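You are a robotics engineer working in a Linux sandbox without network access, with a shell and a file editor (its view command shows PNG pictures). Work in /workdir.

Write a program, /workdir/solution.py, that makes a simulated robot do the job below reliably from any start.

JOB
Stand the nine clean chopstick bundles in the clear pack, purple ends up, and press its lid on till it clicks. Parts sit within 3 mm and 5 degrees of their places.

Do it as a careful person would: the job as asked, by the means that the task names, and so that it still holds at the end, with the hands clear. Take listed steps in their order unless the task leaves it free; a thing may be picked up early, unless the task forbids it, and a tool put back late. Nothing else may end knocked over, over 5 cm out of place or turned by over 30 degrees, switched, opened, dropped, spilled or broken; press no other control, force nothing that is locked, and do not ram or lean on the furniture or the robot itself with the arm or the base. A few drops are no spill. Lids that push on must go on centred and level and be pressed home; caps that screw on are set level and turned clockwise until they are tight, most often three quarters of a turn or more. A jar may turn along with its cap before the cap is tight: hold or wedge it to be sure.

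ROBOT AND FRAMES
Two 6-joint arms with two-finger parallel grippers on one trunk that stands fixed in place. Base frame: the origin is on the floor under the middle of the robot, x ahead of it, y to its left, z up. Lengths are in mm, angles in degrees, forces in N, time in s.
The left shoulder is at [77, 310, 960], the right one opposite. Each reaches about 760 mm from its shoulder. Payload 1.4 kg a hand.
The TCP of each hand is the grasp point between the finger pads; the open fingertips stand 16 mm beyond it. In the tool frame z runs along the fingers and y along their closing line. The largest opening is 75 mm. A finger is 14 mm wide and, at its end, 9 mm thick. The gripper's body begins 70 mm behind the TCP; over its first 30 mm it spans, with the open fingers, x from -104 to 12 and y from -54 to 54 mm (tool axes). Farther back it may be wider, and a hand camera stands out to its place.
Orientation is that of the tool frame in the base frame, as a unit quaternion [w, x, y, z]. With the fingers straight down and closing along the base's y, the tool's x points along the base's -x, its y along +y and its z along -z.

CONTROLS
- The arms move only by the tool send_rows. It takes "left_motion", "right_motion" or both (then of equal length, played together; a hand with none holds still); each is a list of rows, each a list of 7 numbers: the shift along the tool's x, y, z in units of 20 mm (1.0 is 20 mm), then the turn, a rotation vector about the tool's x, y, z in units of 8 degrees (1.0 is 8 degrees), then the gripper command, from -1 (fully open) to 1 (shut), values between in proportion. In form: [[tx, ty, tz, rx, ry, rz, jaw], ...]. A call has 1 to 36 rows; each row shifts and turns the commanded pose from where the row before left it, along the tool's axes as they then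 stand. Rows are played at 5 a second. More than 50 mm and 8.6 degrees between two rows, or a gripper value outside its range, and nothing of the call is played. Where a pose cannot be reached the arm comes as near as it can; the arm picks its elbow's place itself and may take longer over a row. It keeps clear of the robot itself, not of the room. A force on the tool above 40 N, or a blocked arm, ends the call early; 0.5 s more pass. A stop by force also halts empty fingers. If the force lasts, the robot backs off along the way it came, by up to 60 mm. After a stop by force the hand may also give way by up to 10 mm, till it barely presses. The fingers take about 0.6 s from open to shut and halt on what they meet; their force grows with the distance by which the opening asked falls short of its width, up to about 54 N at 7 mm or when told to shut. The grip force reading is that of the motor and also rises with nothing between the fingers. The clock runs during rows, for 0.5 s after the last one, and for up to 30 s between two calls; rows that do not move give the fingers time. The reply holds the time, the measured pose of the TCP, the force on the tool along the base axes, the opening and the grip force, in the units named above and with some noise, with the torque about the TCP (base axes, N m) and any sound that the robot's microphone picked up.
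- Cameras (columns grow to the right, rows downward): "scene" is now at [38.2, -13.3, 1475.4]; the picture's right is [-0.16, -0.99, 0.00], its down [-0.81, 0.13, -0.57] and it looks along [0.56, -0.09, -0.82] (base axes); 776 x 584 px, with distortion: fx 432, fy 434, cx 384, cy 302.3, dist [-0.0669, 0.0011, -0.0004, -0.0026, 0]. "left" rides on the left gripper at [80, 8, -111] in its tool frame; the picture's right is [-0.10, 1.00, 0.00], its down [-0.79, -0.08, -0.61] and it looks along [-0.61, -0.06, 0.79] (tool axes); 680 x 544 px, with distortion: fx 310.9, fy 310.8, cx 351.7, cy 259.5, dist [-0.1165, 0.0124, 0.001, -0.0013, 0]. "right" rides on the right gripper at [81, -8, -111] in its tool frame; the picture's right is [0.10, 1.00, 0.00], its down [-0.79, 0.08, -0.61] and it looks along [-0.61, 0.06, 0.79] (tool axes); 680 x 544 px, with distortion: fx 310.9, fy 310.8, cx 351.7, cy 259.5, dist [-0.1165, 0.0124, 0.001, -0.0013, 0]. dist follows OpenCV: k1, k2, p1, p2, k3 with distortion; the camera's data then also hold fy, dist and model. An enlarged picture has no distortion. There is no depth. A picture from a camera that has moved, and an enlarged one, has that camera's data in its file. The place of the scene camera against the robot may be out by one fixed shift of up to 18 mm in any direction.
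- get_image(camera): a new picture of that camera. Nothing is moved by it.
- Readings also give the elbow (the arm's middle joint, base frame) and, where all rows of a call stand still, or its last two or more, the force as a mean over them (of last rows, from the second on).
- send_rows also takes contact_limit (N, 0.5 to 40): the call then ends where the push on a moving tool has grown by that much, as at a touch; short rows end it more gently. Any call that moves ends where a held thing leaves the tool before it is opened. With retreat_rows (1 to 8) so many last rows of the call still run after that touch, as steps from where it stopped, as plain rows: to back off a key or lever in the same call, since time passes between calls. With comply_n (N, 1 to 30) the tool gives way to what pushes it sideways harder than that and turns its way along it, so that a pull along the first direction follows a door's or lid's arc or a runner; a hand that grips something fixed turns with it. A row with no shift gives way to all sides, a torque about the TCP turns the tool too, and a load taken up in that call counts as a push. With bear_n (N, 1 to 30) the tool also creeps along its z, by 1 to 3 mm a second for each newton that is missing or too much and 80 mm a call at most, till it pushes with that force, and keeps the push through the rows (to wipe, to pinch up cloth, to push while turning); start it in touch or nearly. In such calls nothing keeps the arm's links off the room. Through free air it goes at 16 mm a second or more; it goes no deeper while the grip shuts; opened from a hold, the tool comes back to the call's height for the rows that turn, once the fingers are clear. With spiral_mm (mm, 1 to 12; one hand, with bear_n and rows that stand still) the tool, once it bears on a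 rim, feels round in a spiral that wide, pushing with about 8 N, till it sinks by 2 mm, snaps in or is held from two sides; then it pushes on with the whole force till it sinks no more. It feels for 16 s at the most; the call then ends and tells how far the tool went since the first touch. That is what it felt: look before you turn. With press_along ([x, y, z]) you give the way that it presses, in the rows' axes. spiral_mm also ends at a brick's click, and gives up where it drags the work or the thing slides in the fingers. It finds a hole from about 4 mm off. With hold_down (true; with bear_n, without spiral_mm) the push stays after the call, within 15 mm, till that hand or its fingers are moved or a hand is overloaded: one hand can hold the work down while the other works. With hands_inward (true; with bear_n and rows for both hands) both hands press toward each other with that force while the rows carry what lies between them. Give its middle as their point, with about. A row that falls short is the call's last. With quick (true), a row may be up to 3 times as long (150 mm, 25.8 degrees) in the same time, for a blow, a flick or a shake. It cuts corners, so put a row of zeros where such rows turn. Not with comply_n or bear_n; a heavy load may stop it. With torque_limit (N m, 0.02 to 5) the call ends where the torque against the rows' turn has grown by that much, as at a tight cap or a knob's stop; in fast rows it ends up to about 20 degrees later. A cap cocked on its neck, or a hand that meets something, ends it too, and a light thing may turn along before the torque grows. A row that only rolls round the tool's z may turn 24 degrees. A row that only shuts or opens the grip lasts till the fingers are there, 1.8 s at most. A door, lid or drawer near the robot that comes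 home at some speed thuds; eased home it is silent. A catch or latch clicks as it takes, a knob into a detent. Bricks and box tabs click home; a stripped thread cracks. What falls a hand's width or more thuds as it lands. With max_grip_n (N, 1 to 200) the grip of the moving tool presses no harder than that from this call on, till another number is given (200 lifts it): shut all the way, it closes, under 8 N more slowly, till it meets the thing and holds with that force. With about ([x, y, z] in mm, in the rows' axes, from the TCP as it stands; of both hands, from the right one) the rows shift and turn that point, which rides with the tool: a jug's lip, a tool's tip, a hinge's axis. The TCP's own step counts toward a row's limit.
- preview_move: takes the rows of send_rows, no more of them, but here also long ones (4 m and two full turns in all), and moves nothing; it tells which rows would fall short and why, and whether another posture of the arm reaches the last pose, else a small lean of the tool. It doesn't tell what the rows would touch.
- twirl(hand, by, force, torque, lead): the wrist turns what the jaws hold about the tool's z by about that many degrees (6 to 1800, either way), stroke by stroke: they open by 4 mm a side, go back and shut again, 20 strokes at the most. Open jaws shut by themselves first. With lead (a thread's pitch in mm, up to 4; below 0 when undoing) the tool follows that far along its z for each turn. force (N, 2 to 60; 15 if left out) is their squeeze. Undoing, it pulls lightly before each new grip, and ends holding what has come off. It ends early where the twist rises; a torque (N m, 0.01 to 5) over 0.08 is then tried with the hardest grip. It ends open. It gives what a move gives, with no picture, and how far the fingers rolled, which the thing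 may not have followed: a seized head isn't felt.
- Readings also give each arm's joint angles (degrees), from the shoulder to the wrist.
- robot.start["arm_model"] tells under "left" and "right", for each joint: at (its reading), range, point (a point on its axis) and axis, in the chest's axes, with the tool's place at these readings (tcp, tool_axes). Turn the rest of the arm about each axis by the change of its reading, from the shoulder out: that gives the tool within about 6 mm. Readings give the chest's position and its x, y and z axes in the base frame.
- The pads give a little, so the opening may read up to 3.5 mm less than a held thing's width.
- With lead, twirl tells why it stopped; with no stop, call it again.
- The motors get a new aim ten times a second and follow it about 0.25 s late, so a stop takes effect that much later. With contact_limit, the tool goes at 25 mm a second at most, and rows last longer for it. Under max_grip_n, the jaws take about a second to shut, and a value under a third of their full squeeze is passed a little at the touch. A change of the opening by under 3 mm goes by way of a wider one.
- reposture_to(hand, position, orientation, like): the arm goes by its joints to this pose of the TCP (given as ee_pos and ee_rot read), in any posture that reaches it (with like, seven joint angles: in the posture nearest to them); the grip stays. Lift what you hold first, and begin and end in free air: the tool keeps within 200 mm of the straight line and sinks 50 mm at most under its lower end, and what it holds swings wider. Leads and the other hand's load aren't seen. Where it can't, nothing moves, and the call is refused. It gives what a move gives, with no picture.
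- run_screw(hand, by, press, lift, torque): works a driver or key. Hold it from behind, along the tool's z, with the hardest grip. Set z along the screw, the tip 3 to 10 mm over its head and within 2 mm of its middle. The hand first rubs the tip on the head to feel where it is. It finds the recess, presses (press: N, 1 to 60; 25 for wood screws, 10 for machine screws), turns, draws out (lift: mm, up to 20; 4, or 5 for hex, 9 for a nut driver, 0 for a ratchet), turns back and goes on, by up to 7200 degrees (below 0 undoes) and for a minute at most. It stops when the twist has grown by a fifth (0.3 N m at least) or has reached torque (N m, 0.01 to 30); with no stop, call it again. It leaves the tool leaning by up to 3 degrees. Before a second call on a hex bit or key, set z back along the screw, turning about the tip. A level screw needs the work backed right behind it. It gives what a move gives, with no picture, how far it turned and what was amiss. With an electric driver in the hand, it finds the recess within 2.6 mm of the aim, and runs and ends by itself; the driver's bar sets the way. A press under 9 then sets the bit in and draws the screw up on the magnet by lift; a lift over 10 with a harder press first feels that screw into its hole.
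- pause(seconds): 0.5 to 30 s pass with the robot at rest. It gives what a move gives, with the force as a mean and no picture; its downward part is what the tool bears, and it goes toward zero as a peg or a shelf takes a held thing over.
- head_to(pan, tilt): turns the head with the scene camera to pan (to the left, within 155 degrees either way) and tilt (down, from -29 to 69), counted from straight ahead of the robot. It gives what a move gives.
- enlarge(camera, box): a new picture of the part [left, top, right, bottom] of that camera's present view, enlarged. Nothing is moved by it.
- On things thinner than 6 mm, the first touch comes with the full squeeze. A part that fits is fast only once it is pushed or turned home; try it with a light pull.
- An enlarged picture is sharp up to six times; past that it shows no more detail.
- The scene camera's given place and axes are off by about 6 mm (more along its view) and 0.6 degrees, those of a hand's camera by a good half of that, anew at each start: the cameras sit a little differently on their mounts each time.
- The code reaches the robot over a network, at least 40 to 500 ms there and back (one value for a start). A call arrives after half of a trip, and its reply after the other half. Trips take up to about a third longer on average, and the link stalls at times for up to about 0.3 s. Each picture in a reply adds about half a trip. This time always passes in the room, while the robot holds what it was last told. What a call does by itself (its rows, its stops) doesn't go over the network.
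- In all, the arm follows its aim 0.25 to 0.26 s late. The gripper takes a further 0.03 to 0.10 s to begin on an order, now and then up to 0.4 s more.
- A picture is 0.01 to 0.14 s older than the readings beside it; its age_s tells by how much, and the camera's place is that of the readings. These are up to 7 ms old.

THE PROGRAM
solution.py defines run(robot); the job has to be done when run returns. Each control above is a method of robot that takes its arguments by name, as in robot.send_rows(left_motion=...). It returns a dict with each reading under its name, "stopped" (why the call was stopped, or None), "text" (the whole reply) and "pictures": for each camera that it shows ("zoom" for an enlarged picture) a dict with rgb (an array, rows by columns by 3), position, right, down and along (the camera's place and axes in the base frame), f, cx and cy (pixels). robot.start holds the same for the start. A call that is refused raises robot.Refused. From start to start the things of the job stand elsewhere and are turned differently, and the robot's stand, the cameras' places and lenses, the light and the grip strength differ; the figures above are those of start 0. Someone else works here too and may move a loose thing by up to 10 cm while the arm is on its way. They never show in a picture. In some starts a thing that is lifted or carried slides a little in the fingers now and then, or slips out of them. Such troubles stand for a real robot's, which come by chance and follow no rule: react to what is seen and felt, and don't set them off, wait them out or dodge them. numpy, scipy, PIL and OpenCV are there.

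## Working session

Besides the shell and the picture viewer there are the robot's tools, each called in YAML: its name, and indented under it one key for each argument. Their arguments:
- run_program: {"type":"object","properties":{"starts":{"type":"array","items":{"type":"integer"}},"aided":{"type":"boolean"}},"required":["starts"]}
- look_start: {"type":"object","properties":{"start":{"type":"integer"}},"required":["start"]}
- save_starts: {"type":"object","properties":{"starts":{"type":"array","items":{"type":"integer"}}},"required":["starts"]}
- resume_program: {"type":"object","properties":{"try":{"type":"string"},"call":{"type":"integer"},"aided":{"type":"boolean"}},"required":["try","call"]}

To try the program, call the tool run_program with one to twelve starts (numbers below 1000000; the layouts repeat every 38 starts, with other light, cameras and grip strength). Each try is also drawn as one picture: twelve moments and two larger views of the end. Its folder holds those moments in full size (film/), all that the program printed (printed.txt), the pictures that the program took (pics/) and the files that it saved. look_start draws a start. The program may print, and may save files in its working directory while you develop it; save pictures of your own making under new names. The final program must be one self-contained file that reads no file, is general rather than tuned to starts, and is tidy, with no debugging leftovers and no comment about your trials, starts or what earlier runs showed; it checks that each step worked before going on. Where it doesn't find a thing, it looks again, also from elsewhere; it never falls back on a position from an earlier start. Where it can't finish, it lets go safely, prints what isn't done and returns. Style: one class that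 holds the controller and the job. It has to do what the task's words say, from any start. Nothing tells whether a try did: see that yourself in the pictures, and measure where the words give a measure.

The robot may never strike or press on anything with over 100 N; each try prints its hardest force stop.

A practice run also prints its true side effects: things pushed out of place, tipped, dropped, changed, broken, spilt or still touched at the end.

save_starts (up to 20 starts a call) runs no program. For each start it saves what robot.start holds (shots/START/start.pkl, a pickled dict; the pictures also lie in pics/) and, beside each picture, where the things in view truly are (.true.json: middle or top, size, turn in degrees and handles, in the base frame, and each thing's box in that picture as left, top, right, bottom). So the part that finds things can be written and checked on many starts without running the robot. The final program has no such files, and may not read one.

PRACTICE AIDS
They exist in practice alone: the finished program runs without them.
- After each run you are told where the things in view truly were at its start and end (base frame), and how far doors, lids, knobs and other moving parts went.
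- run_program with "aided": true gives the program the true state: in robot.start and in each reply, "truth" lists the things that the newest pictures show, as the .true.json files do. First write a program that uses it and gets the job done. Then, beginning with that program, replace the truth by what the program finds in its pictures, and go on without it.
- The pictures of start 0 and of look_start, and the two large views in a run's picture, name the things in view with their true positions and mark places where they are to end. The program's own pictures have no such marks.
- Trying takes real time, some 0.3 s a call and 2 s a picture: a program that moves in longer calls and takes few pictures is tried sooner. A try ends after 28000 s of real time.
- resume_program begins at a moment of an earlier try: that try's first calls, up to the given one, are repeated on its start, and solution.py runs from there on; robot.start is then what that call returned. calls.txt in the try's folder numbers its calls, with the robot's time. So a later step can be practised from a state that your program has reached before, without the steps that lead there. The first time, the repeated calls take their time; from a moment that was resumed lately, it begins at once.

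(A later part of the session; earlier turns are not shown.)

```bash
cd /workdir; cat src/a_head.py src/c_core.py src/d_move.py
```

```text
"""Stands nine chopstick bundles in their pack, purple ends up, and presses the lid on.

Lengths are in mm and angles in degrees. A pose is a 4 x 4 matrix in the base frame.
A bundle's z points to its purple end and its x runs across the flat sleeves.
The pack and the lid have their origin on the table, z up, and the lid's x along its tab.
"""
import itertools
from contextlib import suppress
from functools import lru_cache, partial

import cv2
import numpy as np
from scipy import ndimage
from scipy.interpolate import BPoly
from scipy.spatial.transform import Rotation

SIGN = {'left': 1.0, 'right': -1.0}
OTHER = {'left': 'right', 'right': 'left'}
TABLE = 740.0
PITCH = 31.0            # from cell to cell
DIVIDER_TOP = 129.0     # heights above the table
PACK_RIM = 148.0
PACK_FLOOR = 12.0
LID_SEAT = 126.0
LID_HEIGHT = 132.5      # without its tab
TAB = np.array([28.0, 2.0, 16.2])       # half sizes
CARDS = 320.0           # how far behind the pack the instruction cards stand
FRONT = 135.0           # how far before it the table ends
HALF_LENGTH = 120.0     # of a bundle
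EMPTY = 1.3             # shut fingers that read less than this hold nothing
PATIENCE = 12           # setbacks in a row before the job is given up
SAG = np.array([0.05, 0.08, 0.23, 0.85])        # how far the joints yield unread, for each N m
DROOP = np.array([0, 0, -2, 0, -1, 0])          # of an arm as a whole, against its readings
LEVERS = np.array([[4, 0, -0.75, 0, 0, 0], [0, -1.5, 0, 0, 0, 0], [0, -0.5, 0, 0, 0, 0]])
PLAY = [0.4] * 3 + [0.1] * 3                    # what no model of the arm foretells
JOINT_RANGE = [-95, -80, 38, -82, -82, -112], [95, 110, 168, 82, 82, 112]
LOOKOUTS = [((30, 150, 30), (-15, -30), (65, 55, 45)),      # targets by the pack, with headings and dips
            ((20, 290, 10), (0, 15, -15), (70, 60, 50)),
            ((30, 120, 60), (-70, -55), (50, 40)),
            ((130, 0, 110), (-40, -30, -50), (45, 35, 55))]
# Ever lower demands on a pick: the hand's room, the gap to other bundles, the opening, whether it may twist the bundle.
PICKING = [(14, 3, 37.5, False), (7, 2, 37.5, False), (6, 0, 34, False), (7, 2, 37.5, True),
           (2, -3, 34, False), (2, -4, 35, True)]
X, Y, Z = np.eye(3)
inv = np.linalg.inv
norm = np.linalg.norm


def turn(vector):
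    """The matrix of a rotation vector, or of each of many."""
    if np.ndim(vector) == 1:
        return cv2.Rodrigues(np.radians(np.asarray(vector, float)))[0]
    return Rotation.from_rotvec(vector, degrees=True).as_matrix()


def pose(place=(0, 0, 0), axes=np.eye(3)):
    T = np.zeros(max(np.shape(place)[:-1], np.shape(axes)[:-2]) + (4, 4))
    T[..., :3, :3], T[..., :3, 3], T[..., 3, 3] = axes, place, 1
    return T


def nudge(step):
    """The pose for three shifts and a rotation vector."""
    step = np.asarray(step)
    return pose(step[..., :3], turn(step[..., 3:]))


def gap(A, B):
    """The step that leads from pose A to pose B, along A's axes."""
    D = inv(A) @ B
    return np.concatenate([D[..., :3, 3], Rotation.from_matrix(D[..., :3, :3]).as_rotvec(degrees=True)], -1)


def carry(T, points):
    return (np.insert(np.asarray(points, float), 3, 1, -1) @ np.swapaxes(T, -1, -2))[..., :3]


def unit(vectors):
    return vectors / (norm(vectors, axis=-1, keepdims=True) + 1e-12)


def pointing(heading, dip, roll=0):
    """Tool axes for fingers that point along a heading and dip below the level."""
    return turn(Z * heading) @ turn(Y * (90 + dip)) @ turn(Z * roll)


def box(T, x, y, z):
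    """A solid, as its middle's pose and its half sizes, from three spans along T's axes."""
    spans = np.array([x, y, z], float)
    return T @ pose(spans.mean(1)), np.abs(np.diff(spans)[:, 0]) / 2


def grid(*spans):
    """Points about 2 mm apart, from a span or a single value for each axis."""
    steps = [np.linspace(np.min(span), np.max(span), int(np.ptp(span) / 2) + 1) for span in spans]
    return np.stack(np.meshgrid(*steps), -1).reshape(-1, 3)


def links(side, q):
    """The tool's pose, and the four points from shoulder to wrist, at these joint angles."""
    swing, shoulder, elbow, pitch, yaw, roll = np.transpose(q)[..., None]
    axes, place, points = turn(Z * swing), np.array([60, 300 * SIGN[side], 960]), []
    for bend, link in zip((0, shoulder, elbow - 90, pitch), ([20, 0, 0], [0, 0, 264], [245, 0, 60], [74, 0, 0])):
        axes = axes @ turn(Y * bend)
        place = place + axes @ link
        points.append(place)
    axes = axes @ turn(Z * yaw) @ turn(Y * 90) @ turn(Z * roll)
    return pose(place + axes @ [44, 0, 166.3], axes), np.stack(points, -2)


def joints(side, T):
    """The joint angles for a tool pose, and how far they keep from their limits."""
    upper, fore = 264, np.hypot(245, 60)
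    x, y, z = (carry(T, [-44, 0, -166.3]) - [60, 300 * SIGN[side], 960]).T
    swing = np.degrees(np.arctan2(y, x))
    ahead, aside, above = np.moveaxis(turn(Z * -swing[..., None]) @ T[..., :3, :3], (-2, -1), (0, 1))
    dip = np.arctan2(-above[2], ahead[2])
    out, up = np.hypot(x, y) - 20 - 74 * np.cos(dip), z + 74 * np.sin(dip)
    span = np.hypot(out, up)
    bend = np.arccos(np.clip((span ** 2 - upper ** 2 - fore ** 2) / (2 * upper * fore), -1, 1))
    shoulder = np.degrees(np.arctan2(out, up) - np.arctan2(fore * np.sin(bend), upper + fore * np.cos(bend)))
    elbow = np.degrees(bend + np.arctan2(60, 245))
    pitch = np.degrees(dip) + 90 - shoulder - elbow
    yaw = np.degrees(np.arcsin(np.clip(aside[2], -1, 1)))
    below = -ahead * np.sin(dip) - above * np.cos(dip)
    roll = np.degrees(np.arctan2(-below[1], below[0]))
    margin = np.min([118 - shoulder, shoulder + 88, 175 - elbow, upper + fore - span - 4,
                     88 - abs(pitch), 88 - abs(yaw), 118 - abs(roll), 100 - abs(swing)], 0)
    return np.transpose([swing, shoulder, elbow, pitch, yaw, roll]), margin


def curve(stations, shares):
    """Points of a smooth curve from the first station to the last, bent toward those between."""
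    return BPoly(np.array(stations)[:, None], [0, 1])(shares)


def sweep(side, stations):
    """Tool poses, one row apart, while the joints ease along a curve of angles."""
    shares = np.linspace(0, 1, 25)
    angles = curve(stations, shares)
    poses = links(side, angles)[0]
    steps = gap(poses[:-1], poses[1:])
    paces = [norm(steps[:, :3], axis=1) / 40, norm(steps[:, 3:], axis=1) / 7, np.abs(np.diff(angles.T)).max(0) / 6]
    rows = np.cumsum([0, *np.max(paces, 0) + 1e-6])
    marks = np.cumsum(np.convolve(np.ones(int(rows[-1]) + 1), np.ones(4)))
    return list(links(side, curve(stations, np.interp(marks / marks[-1] * rows[-1], rows, shares)))[0])


def weight_torques(side, q):
    """Roughly what the arm's weight asks of its second to fifth joint, in N m."""
    T, P = links(side, q)
    across = turn(Z * q[0]) @ Y
    axes = [across, across, across, np.cross(unit(P[3] - P[2]), across)]
    places = np.array([(P[0] + P[1]) / 2, (P[1] + P[2]) / 2, P[3], P[3] + T[:3, :3] @ [6, 0, 58]])
    weights = np.array([1.2, 1.0, 0.4, 0.95])[:, None] * -9.8e-3 * Z
    return np.array([np.cross(places[j:] - P[j], weights[j:]).sum(0) @ axes[j] for j in range(4)])


def hand_solids(T, opening):
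    half = opening / 2
    solids = [box(T, (-104, 12), (-max(half + 17, 44), max(half + 17, 44)), (-100, -70)),
              box(T, (-82, -6), (-38, 38), (-200, -100)), box(T, (10, 96), (-22, 22), (-135, -97))]
    for way in (1, -1):
        for back, thick, span in ((10, 10, (-4, 16)), (38, 13, (-38, -4)), (70, 24, (-72, -38))):
            solids.append(box(T, (-back, 7), (way * half, way * (half + thick)), span))
    return solids


def bones(side, T):
    """Points down the middle of an arm from its elbow to its fingers, which keep within 50 mm of them."""
    points = links(side, joints(side, T)[0])[1]
    forearm = np.moveaxis(np.linspace(points[..., 1, :], points[..., 2, :], 7), 0, -2)
    hand = [[-44, 0, -166], [-75, 0, -90], [-15, 0, -90], [65, 0, -111], [-15, 0, -25]]
    return np.concatenate([forearm, points[..., 2:, :].mean(-2, keepdims=True), carry(T, hand)], -2)


def arm_solids(side, T):
    q = joints(side, T)[0]
    P, across, solids = links(side, q)[1], turn(Z * q[0]) @ Y, []
    for a, b, r in zip(P, P[1:], (45, 42, 34)):
        along = unit(b - a)
        solids.append(box(pose(a, np.c_[along, across, np.cross(along, across)]),
                          (-r, norm(b - a) + r), (-r, r), (-r, r)))
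    return solids


def thing_solids(kind, T):
    if kind == 'pack':
        return [box(T, (-52, 52), (-52, 52), (0, PACK_RIM)), box(T, (-63, 63), (-63, 63), (0, 42))]
    if kind == 'lid':
        return [box(T, (-52, 52), (-52, 52), (0, LID_HEIGHT)), box(T, (-28, 28), (-2, 2), (LID_HEIGHT, 165))]
    return [box(T, (-12, 12), (-13, 13), (-HALF_LENGTH, HALF_LENGTH))]


def cloud(solids):
    """Points that fill the solids."""
    points = []
    for T, half in solids:
        steps = [np.linspace(-h, h, 2 + int(h / 14)) for h in half]
        points.append(carry(T, np.stack(np.meshgrid(*steps), -1).reshape(-1, 3)))
    return np.vstack(points)


def clearance(points, solids):
    """How far each point is from the nearest solid; below zero inside one."""
    frames, halves = (np.array(part, np.float32) for part in zip(*solids))
    local = inv(frames)[:, :3] @ np.float32(np.insert(np.reshape(points, (-1, 3)), 3, 1, 1).T)
    beyond = np.abs(local) - halves[..., None]
    distances = np.sqrt(np.square(np.maximum(beyond, 0)).sum(1)) + np.minimum(beyond.max(1), 0)
    return distances.min(0).reshape(np.shape(points)[:-1])


def hidden(points, eye, solids):
    """Which points lie behind a solid, as seen from the eye."""
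    frames, halves = map(np.array, zip(*solids))
    start = (eye - frames[:, None, :3, 3]) @ frames[:, :3, :3]
    ray = (points - eye) @ frames[:, :3, :3] + 1e-9
    a, b = (-halves[:, None] - start) / ray, (halves[:, None] - start) / ray
    enter, leave = np.minimum(a, b).max(2), np.maximum(a, b).min(2)
    return ((enter < leave) & (enter > 0) & (enter < 0.985)).any(0)


def camera_pose(shot):
    u, _, v = np.linalg.svd(np.c_[shot['right'], shot['down'], shot['along']])
    return pose(shot['position'], u @ v)


def project(view, eye, points):
    """The pixels of points in a view whose camera has the pose eye."""
    x, y, z = np.moveaxis((points - eye[:3, 3]) @ eye[:3, :3], -1, 0)
    x, y = x / np.maximum(z, 1), y / np.maximum(z, 1)
    k1, k2, p1, p2 = view['dist'][:4]
    r = np.minimum(x * x + y * y, 4)
    gain = 1 + k1 * r + k2 * r * r
    bent = [x * gain + 2 * p1 * x * y + p2 * (r + 2 * x * x), y * gain + p1 * (r + 2 * y * y) + 2 * p2 * x * y]
    return np.stack(bent, -1) * view['focal'] + view['centre']


def sample(image, pixels):
    """A one-channel image at these pixels; NaN outside it."""
    flat = np.float32(pixels).reshape(-1, 2)
    padded = np.pad(flat, ((0, 1024 - len(flat) % 1024), (0, 0))).reshape(-1, 1024, 2)
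    values = cv2.remap(image, padded, None, cv2.INTER_LINEAR, borderValue=np.nan)
    return values.ravel()[:len(flat)].reshape(pixels.shape[:-1])


def layers(rgb):
    """How bright, dark, purple, red, yellow and warm each pixel is."""
    red, green, blue = np.moveaxis(np.log(cv2.GaussianBlur(np.float32(rgb), (0, 0), 0.7) + 12), 2, 0)
    purple = np.minimum((red + blue) / 2 - green, 2 * (blue - green) + 0.15)
    return {'bright': np.float32(rgb[..., 0]) / max(np.percentile(rgb[..., 0], 99), 100).astype(np.float32),
            'dark': np.float32(np.median(green) - green),
            'purple': np.clip(np.minimum(purple, 2 * (red - green) + 0.1) * 3, -0.1, 1),
            'red': red - green,
            'yellow': green - blue,
            'warm': np.clip((red - blue) * 2.5, -0.6, 0.5)}


def strokes(start, end, outward, count):
    """Points along a straight edge, each followed by the edge's direction and its outward normal."""
    points = np.linspace(start, end, count)
    return np.c_[points, np.tile(np.r_[unit(np.subtract(end, start)), outward], (count, 1))]


def find_edges(profiles, offsets, pixel, is_line):
    """Where each profile falls from bright to dark, or has a thin line, and whether it clearly does."""
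    step = offsets[1] - offsets[0]
    blur = max(0.8, 0.8 * pixel / step)
    strength = -2.5 * blur ** (1 + is_line) * ndimage.gaussian_filter1d(
        profiles, blur, axis=1, order=1 + is_line, mode='nearest')
    best = np.clip((strength * np.exp(-0.4 * (offsets / offsets[-1]) ** 2)).argmax(1), 1, len(offsets) - 2)
    before, peak, after = (strength[np.arange(len(best)), best + i] for i in (-1, 0, 1))
    shift = np.clip(0.5 * (before - after) / np.minimum(before - 2 * peak + after, -1e-9), -1, 1)
    return offsets[best] + shift * step, (peak > 0.04) & (best > 1) & (best < len(offsets) - 2)


class Packer:
    """The job, with one joint estimate of where the things are and of how far off the arms and cameras read."""

    def __init__(self, robot):
        self.robot = robot
        self.read, self.opening, self.clicked, self.closed = {}, {}, False, False
        self.setbacks, self.searching = 0, False
        self.take(robot.start)
        self.lens = {side: inv(self.read[side]) @ camera_pose(robot.start['pictures'][side]) for side in SIGN}
        self.state, self.cover, self.slot = np.zeros(0), np.zeros((0, 0)), {}
        self.things = {}
        self.random = np.random.default_rng(0)
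        self.command = dict(self.read)
        self.jaw = {side: -1.0 for side in SIGN}
        self.restart('scene', [9] * 3 + [0.7] * 3)
        for side in SIGN:
            self.restart(side, [0.5, 0.7, 0.8, 3.2, 2.2, 2.2] + [0.06, 0.06, 0.15, 0.25] + [3.5] * 3 + [0.5] * 3)
            self.restart(side + ' camera', [2.5] * 3 + [0.3] * 3)
            self.restart(side + ' play', PLAY)

    # ------------------------------------------------------------------ what is known

    def restart(self, name, spread):
        """Sets a part of the state to zero, with this uncertainty."""
        if name not in self.slot:
            self.slot[name] = np.arange(len(spread)) + len(self.state)
            self.state, self.cover = np.pad(self.state, (0, len(spread))), np.pad(self.cover, (0, len(spread)))
        self.fade(name, spread, 0)

    def fade(self, name, spread, keep):
        """Keeps only a share of what is known of a part of the state."""
        part = self.slot[name]
        self.state[part] *= keep
        self.cover[part] *= keep
        self.cover[:, part] *= keep
        self.cover[part, part] += (1 - keep ** 2) * np.square(spread)

    def doubt(self, name, spread):
        self.cover[self.slot[name], self.slot[name]] += np.square(spread)

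    def take(self, reply):
        """Keeps the readings of a reply, and whether the lid has clicked and not popped off since."""
        self.reply = reply
        heard = str(reply.get('heard'))
        self.clicked = (self.clicked or 'snap' in heard or 'click' in heard) and 'pop' not in heard
        for side in SIGN:
            axes = Rotation.from_quat(np.roll(reply[side + '_ee_rot'], -1)).as_matrix()
< truncated lines 324-392 >
...project(self.whole, self.eye(self.whole), around)
            size = np.array(self.whole['bright'].shape[::-1])
            half = size * np.clip(np.ptp(pixels, axis=0) / size, 1 / 6, 1).max() / 2
            middle = np.clip((pixels.min(0) + pixels.max(0)) / 2, half, size - half)
            reply = self.robot.enlarge(camera=camera, box=[int(v) for v in np.r_[middle - half, middle + half]])
        shot = reply['pictures'][camera if around is None else 'zoom']
        if camera in SIGN:
            self.read[camera] = camera_pose(shot) @ inv(self.lens[camera])
        return dict(layers(np.asarray(shot['rgb'])), camera=camera, pose=camera_pose(shot),
                    focal=[shot['f'], shot.get('fy', shot['f'])], centre=[shot['cx'], shot['cy']],
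                    dist=shot.get('dist', np.zeros(4)))

    def linearise(self, function, parts):
        """A pose, and how it shifts and turns about the origin with each number of the state."""
        T = function()
        slopes = np.zeros((6, len(self.state)))
        for i in np.concatenate([self.slot[part] for part in parts]):
            self.state[i] += 1e-3
            D = function() @ inv(T)
            self.state[i] -= 1e-3
            slopes[:, i] = np.r_[D[:3, 3], D[2, 1], D[0, 2], D[1, 0]] / 1e-3
        return T, slopes

    def sightings(self, views, names):
        """For each view and thing, the points of its edges that should show."""
        def arm(side):
            return [side, side + ' play'] if side in SIGN else []

        poses = {name: self.linearise(lambda: self.where(name), [name] + arm(self.things[name]['hand']))
                 for name in names}
        solids = self.solids(without=[*names, 'lost'])
        own = {name: thing_solids(self.things[name]['kind'], poses[name][0]) for name in names}
        for view in views:
            camera = view['camera']
            parts = arm(camera) + [camera + ' camera' if camera in SIGN else camera]
            eye, eye_slopes = self.linearise(lambda: self.eye(view), parts)
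            for name, (T, slopes) in poses.items():
                others = solids + [solid for other in names if other != name for solid in own[other]]
                thing = self.things[name]
                for part, (layer, edge) in OUTLINES[thing['kind']](carry(inv(T), eye[:3, 3]), thing).items():
                    edge = np.vstack(edge + [np.zeros((0, 9))])
                    if not len(edge):
                        continue
                    points = carry(T, edge[:, :3])
                    across = unit(np.cross(points - eye[:3, 3], edge[:, 3:6] @ T[:3, :3].T))
                    across *= np.sign(np.sum(across * (edge[:, 6:] @ T[:3, :3].T), 1, keepdims=True) + 1e-9)
                    shown = np.isfinite(sample(view[layer], project(view, eye, points)))
                    shown &= ~hidden(points, eye[:3, 3], others)
                    if shown.any():
                        yield dict(name=name, part=part, view=view, eye=eye, image=view[layer], is_line=part == 'grid',
                                   points=points[shown], across=across[shown], slopes=slopes - eye_slopes)

    def search(self, views, names, cover):
        """Jumps to the one of many likely states whose outlines fit the views best."""
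        steps = self.random.multivariate_normal(np.zeros(len(cover)), cover, 3000, method='eigh')
        score = np.zeros(len(steps))
        for seen in self.sightings(views, names):
            if not seen['is_line']:
                twist = (steps @ seen['slopes'].T)[:, None]
                points = seen['points'] + twist[..., :3] + np.cross(twist[..., 3:], seen['points'])
                image = cv2.GaussianBlur(seen['image'], (0, 0), 1.5)
                inner, outer = (sample(image, project(seen['view'], seen['eye'], points + seen['across'] * d))
                                for d in (-5, 5))
                score += np.nansum(inner - outer, 1)
        self.state += steps[score.argmax()]

    def measure(self, views, names, reaches=(5, 3, 2, 2), rough=False):
        """Corrects the state by the edges of these things. Gives the share of each one's edges that fits."""
        before, firmness = self.state.copy(), inv(self.cover)
        for share in (1.6, 0.4, 0.1) if rough else ():
            self.search(views, names, self.cover * share)
        for reach in reaches:
            slopes, misses, noise, found, owner = [np.zeros((0, len(before)))], [], [], [], []
            for seen in self.sightings(views, names):
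                points, across = seen['points'], seen['across']
                pixel = norm(points - seen['eye'][:3, 3], axis=1) / seen['view']['focal'][0]
                offsets = np.linspace(-1, 1, 41) * (reach + 1.5 * np.median(pixel))
                profiles = sample(seen['image'], project(
                    seen['view'], seen['eye'], points[:, None] + across[:, None] * offsets[:, None]))
                miss, clear = find_edges(np.nan_to_num(profiles), offsets, np.median(pixel), seen['is_line'])
                slopes.append(np.c_[across, np.cross(points, across)] @ seen['slopes'])
                misses += list(miss)
                noise += list(np.maximum(np.hypot(0.35, 0.35 * pixel), reach / 5))
                found += list(clear & np.isfinite(profiles).all(1))
                owner += [(seen['name'], seen['part'])] * len(points)
            slopes, misses, noise, found = np.vstack(slopes), np.array(misses), np.array(noise), np.array(found, bool)
            step = np.zeros(len(before))
            for _ in range(10):
                weight = 0.2 * found / noise ** 2 / (1 + ((misses - slopes @ step) / noise) ** 2) ** 1.5
                firmer = firmness + slopes.T @ (slopes * weight[:, None])
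                step = np.linalg.solve(firmer, slopes.T @ (weight * misses) - firmness @ (self.state - before))
            self.state += step
        self.cover = inv(firmer)
        fits = found & (np.abs(misses - slopes @ step) < 2 * noise)
        shares = {name: {} for name in names}
        for name, part in set(owner):
            mine = np.array([o == (name, part) for o in owner])
            if mine.sum() >= 6:
                shares[name][part] = fits[mine].mean()
        return shares

    def scan(self, view, score, angles, middle, size):
        """Searches the table for a pattern of strips. Gives its matches, best first, as (score, place, angle)."""
        x, y = np.meshgrid(*[np.arange(-s / 2, s / 2, 2) + m for m, s in zip(middle, size)], indexing='ij')
        eye, flats = self.eye(view), {}

        def strip(layer, height, start, end, width):
            if (layer, height) not in flats:
                points = np.stack([x, y, np.full_like(x, TABLE + height)], -1)
                flats[layer, height] = np.nan_to_num(sample(view[layer], project(view, eye, points)))
            kernel = np.zeros((141, 141), np.uint8)
            ends = [np.int32((turn(Z * angle)[:2, :2] @ p / 2 + 70)[::-1] * 16).tolist() for p in (start, end)]
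            cv2.line(kernel, *ends, 255, max(1, width // 2 - 1), cv2.LINE_AA, 4)
            return cv2.filter2D(flats[layer, height], -1, np.float32(kernel) / kernel.sum())

        best, turned = np.full(x.shape, -np.inf), np.zeros(x.shape)
        for angle in angles:
            value = score(strip)
            turned[value > best] = angle
            best = np.maximum(best, value)
        peaks = np.nonzero(best == ndimage.maximum_filter(best, 15))
        return sorted(zip(best[peaks], np.c_[x[peaks], y[peaks]].tolist(), turned[peaks]), reverse=True)


    # ------------------------------------------------------------------ moving

    def aim(self, side, goal):
        """The reading at which the tool truly is at the goal."""
        read = goal
        for _ in range(3):
            read = goal @ inv(self.hand(side, read)) @ read
        return read

    def play(self, side, path, may_stop=False):
        """Sends a hand's command through these poses, and checks that it still has what it held."""
        before = self.read[side]
        for first in range(0, len(path), 36):
            poses = np.array([self.command[side], *path[first:first + 36]])
            steps = gap(poses[:-1], poses[1:]) / ([20] * 3 + [8] * 3)
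            self.take(self.robot.send_rows(**{side + '_motion': np.insert(steps, 6, self.jaw[side], 1).tolist()}))
            short = self.reply['stopped'] or 'out of reach' in self.reply['text']
            self.command[side] = self.read[side] if short else poses[-1]
            if short:
                break
        moved = norm(gap(before, self.read[side]) / ([200] * 3 + [40] * 3))
        self.fade(side + ' play', PLAY, np.exp(-moved - 0.05))
        for name in self.held_by(*SIGN):
            holder = self.things[name]['hand']
            if self.opening[holder] < EMPTY or holder == side and 'left the tool' in str(self.reply['stopped']):
                raise RuntimeError('the %s slipped out of the fingers' % self.things.pop(name)['kind'])
        if self.reply['stopped'] and not may_stop:
            raise RuntimeError('a move was ' + self.reply['stopped'])

    def glide(self, side, command, step, **options):
        """Takes the command to another along a straight line."""
        change = gap(self.command[side], command)
        count = int(max(norm(change[:3]) / step, norm(change[3:]) / min(step / 3, 7))) + 1
        self.play(side, self.command[side] @ nudge(np.linspace(0, change, count + 1)[1:]), **options)

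    def shift(self, side, vector, step=10, **options):
        self.glide(side, pose(vector) @ self.command[side], step, **options)

    def straight(self, side, goal, step=25, **options):
        """Moves the tool straight to a goal, keeping the offset by which the command has to lead it."""
        self.glide(side, self.aim(side, goal) @ inv(self.read[side]) @ self.command[side], step, **options)

    def settle(self, side, goal, within=1.5, tries=3):
        for _ in range(tries):
            error = gap(self.hand(side), goal)
            if norm(error[:3]) < within and norm(error[3:]) < within:
                return
            self.straight(side, goal)

    def relax(self, side):
        """Makes a hand's command equal to its reading, since a stop leaves the command unknown."""
        read = self.read[side]
        with suppress(self.robot.Refused):
            self.take(self.robot.reposture_to(
                hand=side, position=read[:3, 3].tolist(), like=list(self.reply[side + '_joint angles']),
                orientation=np.roll(Rotation.from_matrix(read[:3, :3]).as_quat(), 1).tolist()))
            self.command[side] = read

    def leeway(self, side, without=(), opening=None):
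        """A function that tells how far each point of an arm and its load keeps from all else, by the tool's pose."""
        load = [name for name in self.held_by(side) if name not in without]
        parts = hand_solids(pose(), self.opening[side] if opening is None else opening)
        for name in load:
            parts += thing_solids(self.things[name]['kind'], self.held(name))
        points, others = cloud(parts), self.solids(without=[side, *load, *without])
        floor = TABLE - 12 * (np.arange(len(points)) >= len(cloud(parts[:3])))

        def leeway(T):
            body = carry(T, points)
            return np.r_[clearance(body, others), clearance(bones(side, T)[:9], others) - 50, body[:, 2] - floor]
        return leeway

    def room(self, side, without=(), opening=None):
        """Like leeway, for the point that has least."""
        leeway = self.leeway(side, without, opening)
        return lambda T: leeway(T).min()

    def peril(self, poses):
        """How badly a thing would land from these poses: from high up, over an edge, on the pack or out of reach."""
        x, y, z = np.moveaxis(poses[..., :3, 3] - self.where('pack')[:3, 3], -1, 0)
        lean = poses[..., :2, 2] * np.sign(poses[..., 2:3, 2])
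        toppling = HALF_LENGTH * (unit(lean - [0.25, 0]) - lean)[..., 0]
        risks = [(40 - x) / 50, -(x + toppling + 30) / 30, (np.abs(y) - 230) / 40, (170 - np.hypot(x, y)) / 60,
                 (poses[..., 0, 3] - 590) / 40]
        return z / 120 + np.maximum(risks, 0).sum(0)

    def route(self, side, goal, tries=300):
        """The joint angles that bend the arm's way to a pose so that it is short, and tight only near its ends."""
        leeway, start = self.leeway(side), self.hand(side)
        first, (last, margin) = joints(side, start)[0], joints(side, goal)
        ends = [(T[:3, 3], leeway(T) - 4) for T in (start, goal)]
        load = [self.held(name) for name in self.held_by(side)]

        def free(T, slack):
            wanted = np.min([np.minimum(spare + norm(T[:3, 3] - place) / 5, 30) for place, spare in ends], 0)
            return np.all(leeway(T) > wanted - slack * np.abs(wanted))

        for spread, slack in ((20, 0), (40, 0), (40, 0.2), (60, 0.2), (40, 0.4), (60, 0.4)) if margin > 0 else ():
            ways = np.repeat(np.linspace(first, last, 4)[:, None], tries, 1)
            noise = self.random.normal(size=(2, tries, 6)) * np.linspace(0, spread, tries)[:, None]
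            ways[1:3] = np.clip(ways[1:3] + noise, *JOINT_RANGE)
            angles = curve(ways, np.linspace(0, 1, 9))
            tools = links(side, angles.reshape(-1, 6))[0].reshape(9, tries, 4, 4)
            poses = tools @ (load + [pose()])[0]
            steps = norm(np.diff(poses[..., :3, 3], axis=0), axis=2) + norm(np.diff(angles, axis=0), axis=2)
            costs = np.sum(steps * (1 + self.peril((poses[1:] + poses[:-1]) / 2)) if load else steps, 0)
            for way in ways.swapaxes(0, 1)[costs.argsort()]:
                if all(free(T, slack) for T in self.random.permutation(sweep(side, way))):
                    return way[1:3]
        return None

    def travel(self, side, goal, bends=None):
        """Takes the arm to a pose through free air, and lets it come to rest."""
        bends = self.route(side, goal) if bends is None else bends
        if bends is None:
            raise RuntimeError('the %s arm finds no free way' % side)
        first, last = (joints(side, T)[0] for T in (self.command[side], self.aim(side, goal)))
        path = sweep(side, [first, *bends, last])
        self.play(side, path + path[-1:] * 2)
        if norm(gap(self.hand(side), goal)[:3]) > 30:
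            raise RuntimeError('the %s arm fell short' % side)

    def grip(self, side, opening):
        """Sets the fingers' opening; 0 shuts them on what is between them."""
        self.jaw[side] = float(1 - min(opening, 75) / 37.5)
        self.play(side, [self.command[side]] * 3)

    @staticmethod
    def parking(side):
        return pose([250, 480 * SIGN[side], 1030], pointing(35 * SIGN[side], 70))

    def park(self, side):
        if norm(gap(self.hand(side), self.parking(side))[:3]) > 40:
            self.travel(side, self.parking(side))
```

```bash
cd /workdir; sed -n 40,125p src/c_core.py; cat src/b_edges.py
```

```text
    def take(self, reply):
        """Keeps the readings of a reply, and whether the lid has clicked and not popped off since."""
        self.reply = reply
        heard = str(reply.get('heard'))
        self.clicked = (self.clicked or 'snap' in heard or 'click' in heard) and 'pop' not in heard
        for side in SIGN:
            axes = Rotation.from_quat(np.roll(reply[side + '_ee_rot'], -1)).as_matrix()
            self.read[side] = pose(reply[side + '_ee_pos'], axes)
            self.opening[side] = reply[side + '_gripper_width']

    def hand(self, side, read=None):
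        """Where the tool truly is at a reading."""
        read = self.read[side] if read is None else read
        q = joints(side, read)[0]
        error = self.state[self.slot[side]]
        sag = np.r_[0, (error[6:10] + SAG) * weight_torques(side, q), 0]
        mount = pose([60, 300 * SIGN[side], 960])
        arm = mount @ nudge(DROOP + error[10:] + error[3:6] @ LEVERS) @ inv(mount) @ links(side, q + error[:6] + sag)[0]
        return arm @ inv(links(side, q)[0]) @ read @ nudge(self.state[self.slot[side + ' play']])

    def eye(self, view):
        """Where a view's camera truly is."""
        name = view['camera']
        if name == 'scene':
            error = self.state[self.slot[name]]
            return pose(view['pose'][:3, 3] + error[:3], turn(error[3:]) @ view['pose'][:3, :3])
        tool = self.hand(name, view['pose'] @ inv(self.lens[name]))
        return tool @ self.lens[name] @ nudge(self.state[self.slot[name + ' camera']])

    def where(self, name):
        thing = self.things[name]
        anchor = self.hand(thing['hand']) if thing['hand'] else thing['anchor']
        return anchor @ nudge(self.state[self.slot[name]]) @ thing['pose']

    def note(self, name, kind, T, spread=(6, 6, 0.3, 0.2, 0.2, 3)):
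        """Records a thing that rests at about this pose."""
        self.things[name] = {'kind': kind, 'hand': None, 'anchor': pose(T[:3, 3]), 'pose': pose(axes=T[:3, :3])}
        self.restart(name, spread)

    def held(self, name):
        """The pose of a held thing in its tool's frame."""
        return nudge(self.state[self.slot[name]]) @ self.things[name]['pose']

    def held_by(self, *sides):
        return [name for name, thing in self.things.items() if thing['hand'] in sides]

    def named(self, *kinds):
        return [name for name, thing in self.things.items() if thing['kind'] in kinds]

    def resting(self):
        return [name for name in self.named(*OUTLINES) if not self.things[name]['hand']]

    def solids(self, without=()):
        """The things and the arms as boxes; during a search also the space in which a lost thing may be."""
        solids = [box(pose(), (-400, 160), (-420, 420), (0, 895)), box(pose(), (-100, 20), (-60, 60), (0, 1400))]
        if 'pack' in self.things:
            pack = self.where('pack')
            solids.append(box(pack, (CARDS, CARDS + 300), (-700, 700), (0, 270)))
            if self.searching and 'lost' not in without:
                solids += [box(pack, (-min(r, FRONT), r), (-r, r), (0, top))
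                           for r, top in ((CARDS, 150), (120, 240), (60, 410))]
        for name, thing in self.things.items():
            if name not in without:
                solids += thing_solids(thing['kind'], self.where(name))
        for side in set(SIGN) - set(without):
            solids += hand_solids(self.hand(side), self.opening[side]) + arm_solids(side, self.read[side])
        return solids

    # ------------------------------------------------------------------ seeing

    def picture(self, camera, around=None):
        """A new view; an enlarged one if points are given that it has to show."""
        if around is None:
            reply = self.robot.get_image(camera=camera)
        else:
            pixels = project(self.whole, self.eye(self.whole), around)
            size = np.array(self.whole['bright'].shape[::-1])
            half = size * np.clip(np.ptp(pixels, axis=0) / size, 1 / 6, 1).max() / 2
            middle = np.clip((pixels.min(0) + pixels.max(0)) / 2, half, size - half)
            reply = self.robot.enlarge(camera=camera, box=[int(v) for v in np.r_[middle - half, middle + half]])
        shot = reply['pictures'][camera if around is None else 'zoom']
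        if camera in SIGN:
            self.read[camera] = camera_pose(shot) @ inv(self.lens[camera])
        return dict(layers(np.asarray(shot['rgb'])), camera=camera, pose=camera_pose(shot),
                    focal=[shot['f'], shot.get('fy', shot['f'])], centre=[shot['cx'], shot['cy']],
def pack_outlines(eye, thing):
    """Like the other outlines: for each part, the layer in which its edges show from this eye, and these edges."""
    lines = [strokes(a * 44 + b * offset + Z * DIVIDER_TOP, -a * 44 + b * offset + Z * DIVIDER_TOP, b, 18)
             for a, b in ((X, Y), (Y, X)) for offset in (-PITCH / 2, PITCH / 2)]
    return {'grid': ('bright', lines)}


def lid_outlines(eye, thing):
    middle, tab, near, far, corners = Z * (LID_HEIGHT + TAB[2]), [], [], [], []
    for a, b in itertools.combinations([X, -X, Y, -Y, Z, -Z], 2):
        if a @ b == 0 and (a @ (eye - middle - a * TAB) > 0) != (b @ (eye - middle - b * TAB) > 0):
            edge, along = middle + (a + b) * TAB, np.cross(a, b) * (TAB - 1.5)
            tab.append(strokes(edge - along, edge + along, a + b, int(norm(along) / 2.5) + 1))
    for out, along in ((X, Y), (-X, Y), (Y, X), (-Y, X)):
        facing = out @ eye > 52
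        for height, way in ((0.3, -1), (11.5, 1)):
            if abs(out @ unit(eye - out * 52)) > 0.25:
                (near if facing else far).append(
                    strokes(out * 52 + along * 46 + Z * height, out * 52 - along * 46 + Z * height, Z * way, 12))
        if facing and abs(along @ eye) < out @ eye:
            corners += [strokes(out * 52 + way * 52 + Z * 2, out * 52 + way * 52 + Z * 10, way, 5)
                        for way in (along, -along) if way @ eye < 52]
    return {'tab': ('purple', tab), 'corners': ('dark', corners), 'near rim': ('dark', near),
            'far rim': ('warm', [] if thing['hand'] else far)}


def bundle_outlines(eye, thing):
    corners = np.array([[x, y, 0] for x, y in itertools.product((-1, 1), (-1, 1))])
    corners = np.vstack([corners * [10, 13.1, 0], corners * [12.3, 8, 0]])
    bearing = np.cross(unit(corners - eye * [1, 1, 0]), unit(-eye * [1, 1, 0]))[:, 2]
    rims = corners[[bearing.argmin(), bearing.argmax()]]
    face, facing = 10 * np.sign(eye[0]), abs(eye[0]) > 0.8 * abs(eye[1])

    def silhouette(first, last, count):
        return [strokes(rim + Z * first, rim + Z * last, unit(rim - rims.mean(0)), count) for rim in rims]

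    def end(way, face):
        return [strokes([face, -9, 120.3 * way], [face, 9, 120.3 * way], Z * way, 8)] * int(facing)

    flank = 12.5 * np.sign(eye[1])
    cuff = [strokes([12.3 * np.sign(eye[0]), -9, 80], [12.3 * np.sign(eye[0]), 9, 80], -Z, 8) if facing
            else strokes([-10, flank, 80], [10, flank, 80], -Z, 8)]
    if thing['hand']:
        return {'band': ('purple', silhouette(84, 112, 10)), 'cuff': ('purple', cuff),
                'top': ('purple', end(1, face if eye[2] < HALF_LENGTH else -face)),
                'body': ('warm', silhouette(-112, -10, 24) * int(eye[2] > 300)),
                'foot': ('warm', end(-1, face) * int(eye[2] > 300))}
    if thing.get('stray'):
        return {'band': ('purple', silhouette(86, 114, 5)), 'cuff': ('purple', cuff),
                'sides': ('warm', silhouette(-114, 72, 28))}
    sides = [strokes([face, 13.1 * way, -114], [face, 13.1 * way, 72], Y * way, 28) for way in (1, -1)
             if facing and eye[1] * way - 13 < 0.03 * abs(eye[0])]
    return {'band': ('purple', silhouette(86, 114, 5)), 'sides': ('bright', sides),
            'ends': ('bright', end(1, face) + end(-1, face))}


OUTLINES = {'pack': pack_outlines, 'lid': lid_outlines, 'bundle': bundle_outlines}


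def bundle_pattern(strip):
    """A bright bar with dark flanks and ends."""
    body = [strip('bright', 22, (a, 0), (a + 100, 0), 18) for a in (-110, 10)]
    flanks = [strip('bright', 22, (-105, 19 * s), (105, 19 * s), 6) for s in (1, -1)]
    ends = [strip('bright', 22, (126 * s, 0), (134 * s, 0), 12) for s in (1, -1)]
    return np.mean(body, 0) - 0.7 * np.max(flanks, 0) - 0.3 * np.mean(ends, 0)


def pack_pattern(strip):
    """Four thin bright dividers, crossed, behind a wooden bar."""
    lines = []
    for a, b in (np.eye(2), np.eye(2)[::-1]):
        for offset in (-PITCH / 2, PITCH / 2):
            on, *beside = (strip('bright', DIVIDER_TOP, a * 42 + b * (offset + d), -a * 42 + b * (offset + d), 2)
                           for d in (0, -5, 5))
            lines.append(on - np.max(beside, 0))
    return np.min(lines, 0) + np.mean(lines, 0) + 0.2 * strip('wood', 30, (-58, -55), (-58, 55), 10)


def rings(radius, *heights):
    return np.array([turn(Z * angle) @ [radius, 0, height] for height in heights for angle in range(0, 360, 60)])


def square(height):
    return np.array([turn(Z * angle) @ [52, y, height] for angle in range(0, 360, 90) for y in range(-45, 46, 15)])


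def plate(xs, heights):
    return np.array([[x, 0, LID_HEIGHT + height] for x in xs for height in heights])


# Points of a thing, with how much it speaks for the thing if they look purple or show the bare table.
MARKS = {'bundle': [('purple', 1, rings(9, 85, 100, 115)), ('purple', -0.5, rings(7, 55, 72)),
                    ('purple', -0.25, rings(7, 132)), ('table', -2, rings(9, *range(-115, 116, 23))),
                    ('table', 0.7, rings(21, *range(-100, 101, 40))), ('table', 0.2, rings(6, -134, 134))],
         'lid': [('purple', 0.35, plate((-24, -16, 16, 24), (3, 11, 20, 29))),
                 ('table', -0.35, plate((-24, -16, 16, 24), (3, 11, 20, 29))),
                 ('purple', -0.35, np.vstack([plate((-38, 38), (4, 16, 28)), plate((-20, 0, 20), (-11, 43))])),
                 ('purple', 1, square(6)), ('purple', -0.5, square(22)), ('purple', -0.5, square(-10)),
                 ('table', -0.3, square(6)), ('table', 0.15, square(22)), ('table', 0.15, square(-10))]}


def purple_part(kind, T):
    """The solid that holds a thing's purple label, tab or end."""
    if kind == 'pack':
        return box(T, (-54, 54), (-54, 54), (40, 120))
    if kind == 'lid':
        return box(T, (-30, 30), (-5, 5), (129, 168))
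    return box(T, (-15, 15), (-15, 15), (76, 124))


def attitudes(kind):
    """The ways in which a thing may have come to rest."""
    dips, step, rolls = (range(-90, 61, 6), 6, [0]) if kind == 'bundle' else (
        (-90, -78, -66, -15, 0, 15), 10, range(0, 180, 10))
    return [pointing(heading, dip, roll) for dip in dips for roll in rolls
            for heading in np.arange(0, 360, step / max(np.cos(np.radians(dip)), 0.01))]


def piecewise(function, items, size):
    """A function's values for many items, worked out for so many at a time to spare memory."""
    return np.concatenate([function(items[first:first + size]) for first in range(0, len(items), size)])


def evidence(views, layer, points):
    """A layer's mean over the views in which the points show; less if these are few."""
    values = np.array([sample(view[layer], project(view, view['eye'], points)) for view in views])
    return np.nansum(values, 0) / (1 + np.isfinite(values).sum(0, dtype=np.float32))


def streaks(image):
    """The direction of the lines at each pixel, as the cosine and sine of its double; less where they are faint."""
    down, across = np.gradient(image)
    cosine, sine, strength = (cv2.GaussianBlur(product, (0, 0), 1.5) for product in (
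        down ** 2 - across ** 2, -2 * down * across, down ** 2 + across ** 2))
    return {'cosine': cosine / (strength + 3e-4), 'sine': sine / (strength + 3e-4)}


def grain(views, poses):
    """How well the lines in the views run along bundles at these poses."""
    points, values = carry(poses, rings(11, *range(-110, 111, 20))), []
    for view in views:
        pixels = project(view, view['eye'], points)
        x, y = np.moveaxis(unit(project(view, view['eye'], points + poses[:, None, :3, 2]) - pixels), -1, 0)
        values.append(sample(view['cosine'], pixels) * (x * x - y * y) + sample(view['sine'], pixels) * 2 * x * y)
    return np.mean(np.nansum(values, 0) / (1 + np.isfinite(values).sum(0)), 1)


def blank(views, solid, **values):
    """Paints over what a known solid accounts for in these layers."""
    for view, layer in itertools.product(views, values):
        outline = cv2.convexHull(np.int32(project(view, view['eye'], cloud([solid]))))
        cv2.fillConvexPoly(view[layer], outline, values[layer])


def tab_grip(heading, dip):
    """The pose, in the lid's frame, of a tool that holds the tab."""
    return pose(Z * (LID_HEIGHT + 18.5), pointing(heading, dip))


def lying(place, heading):
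    """The pose of a bundle that lies flat on the table, its purple end along the heading."""
    return pose([*place[:2], TABLE + 12.5], turn(Z * heading) @ np.c_[Z, -Y, X])
```

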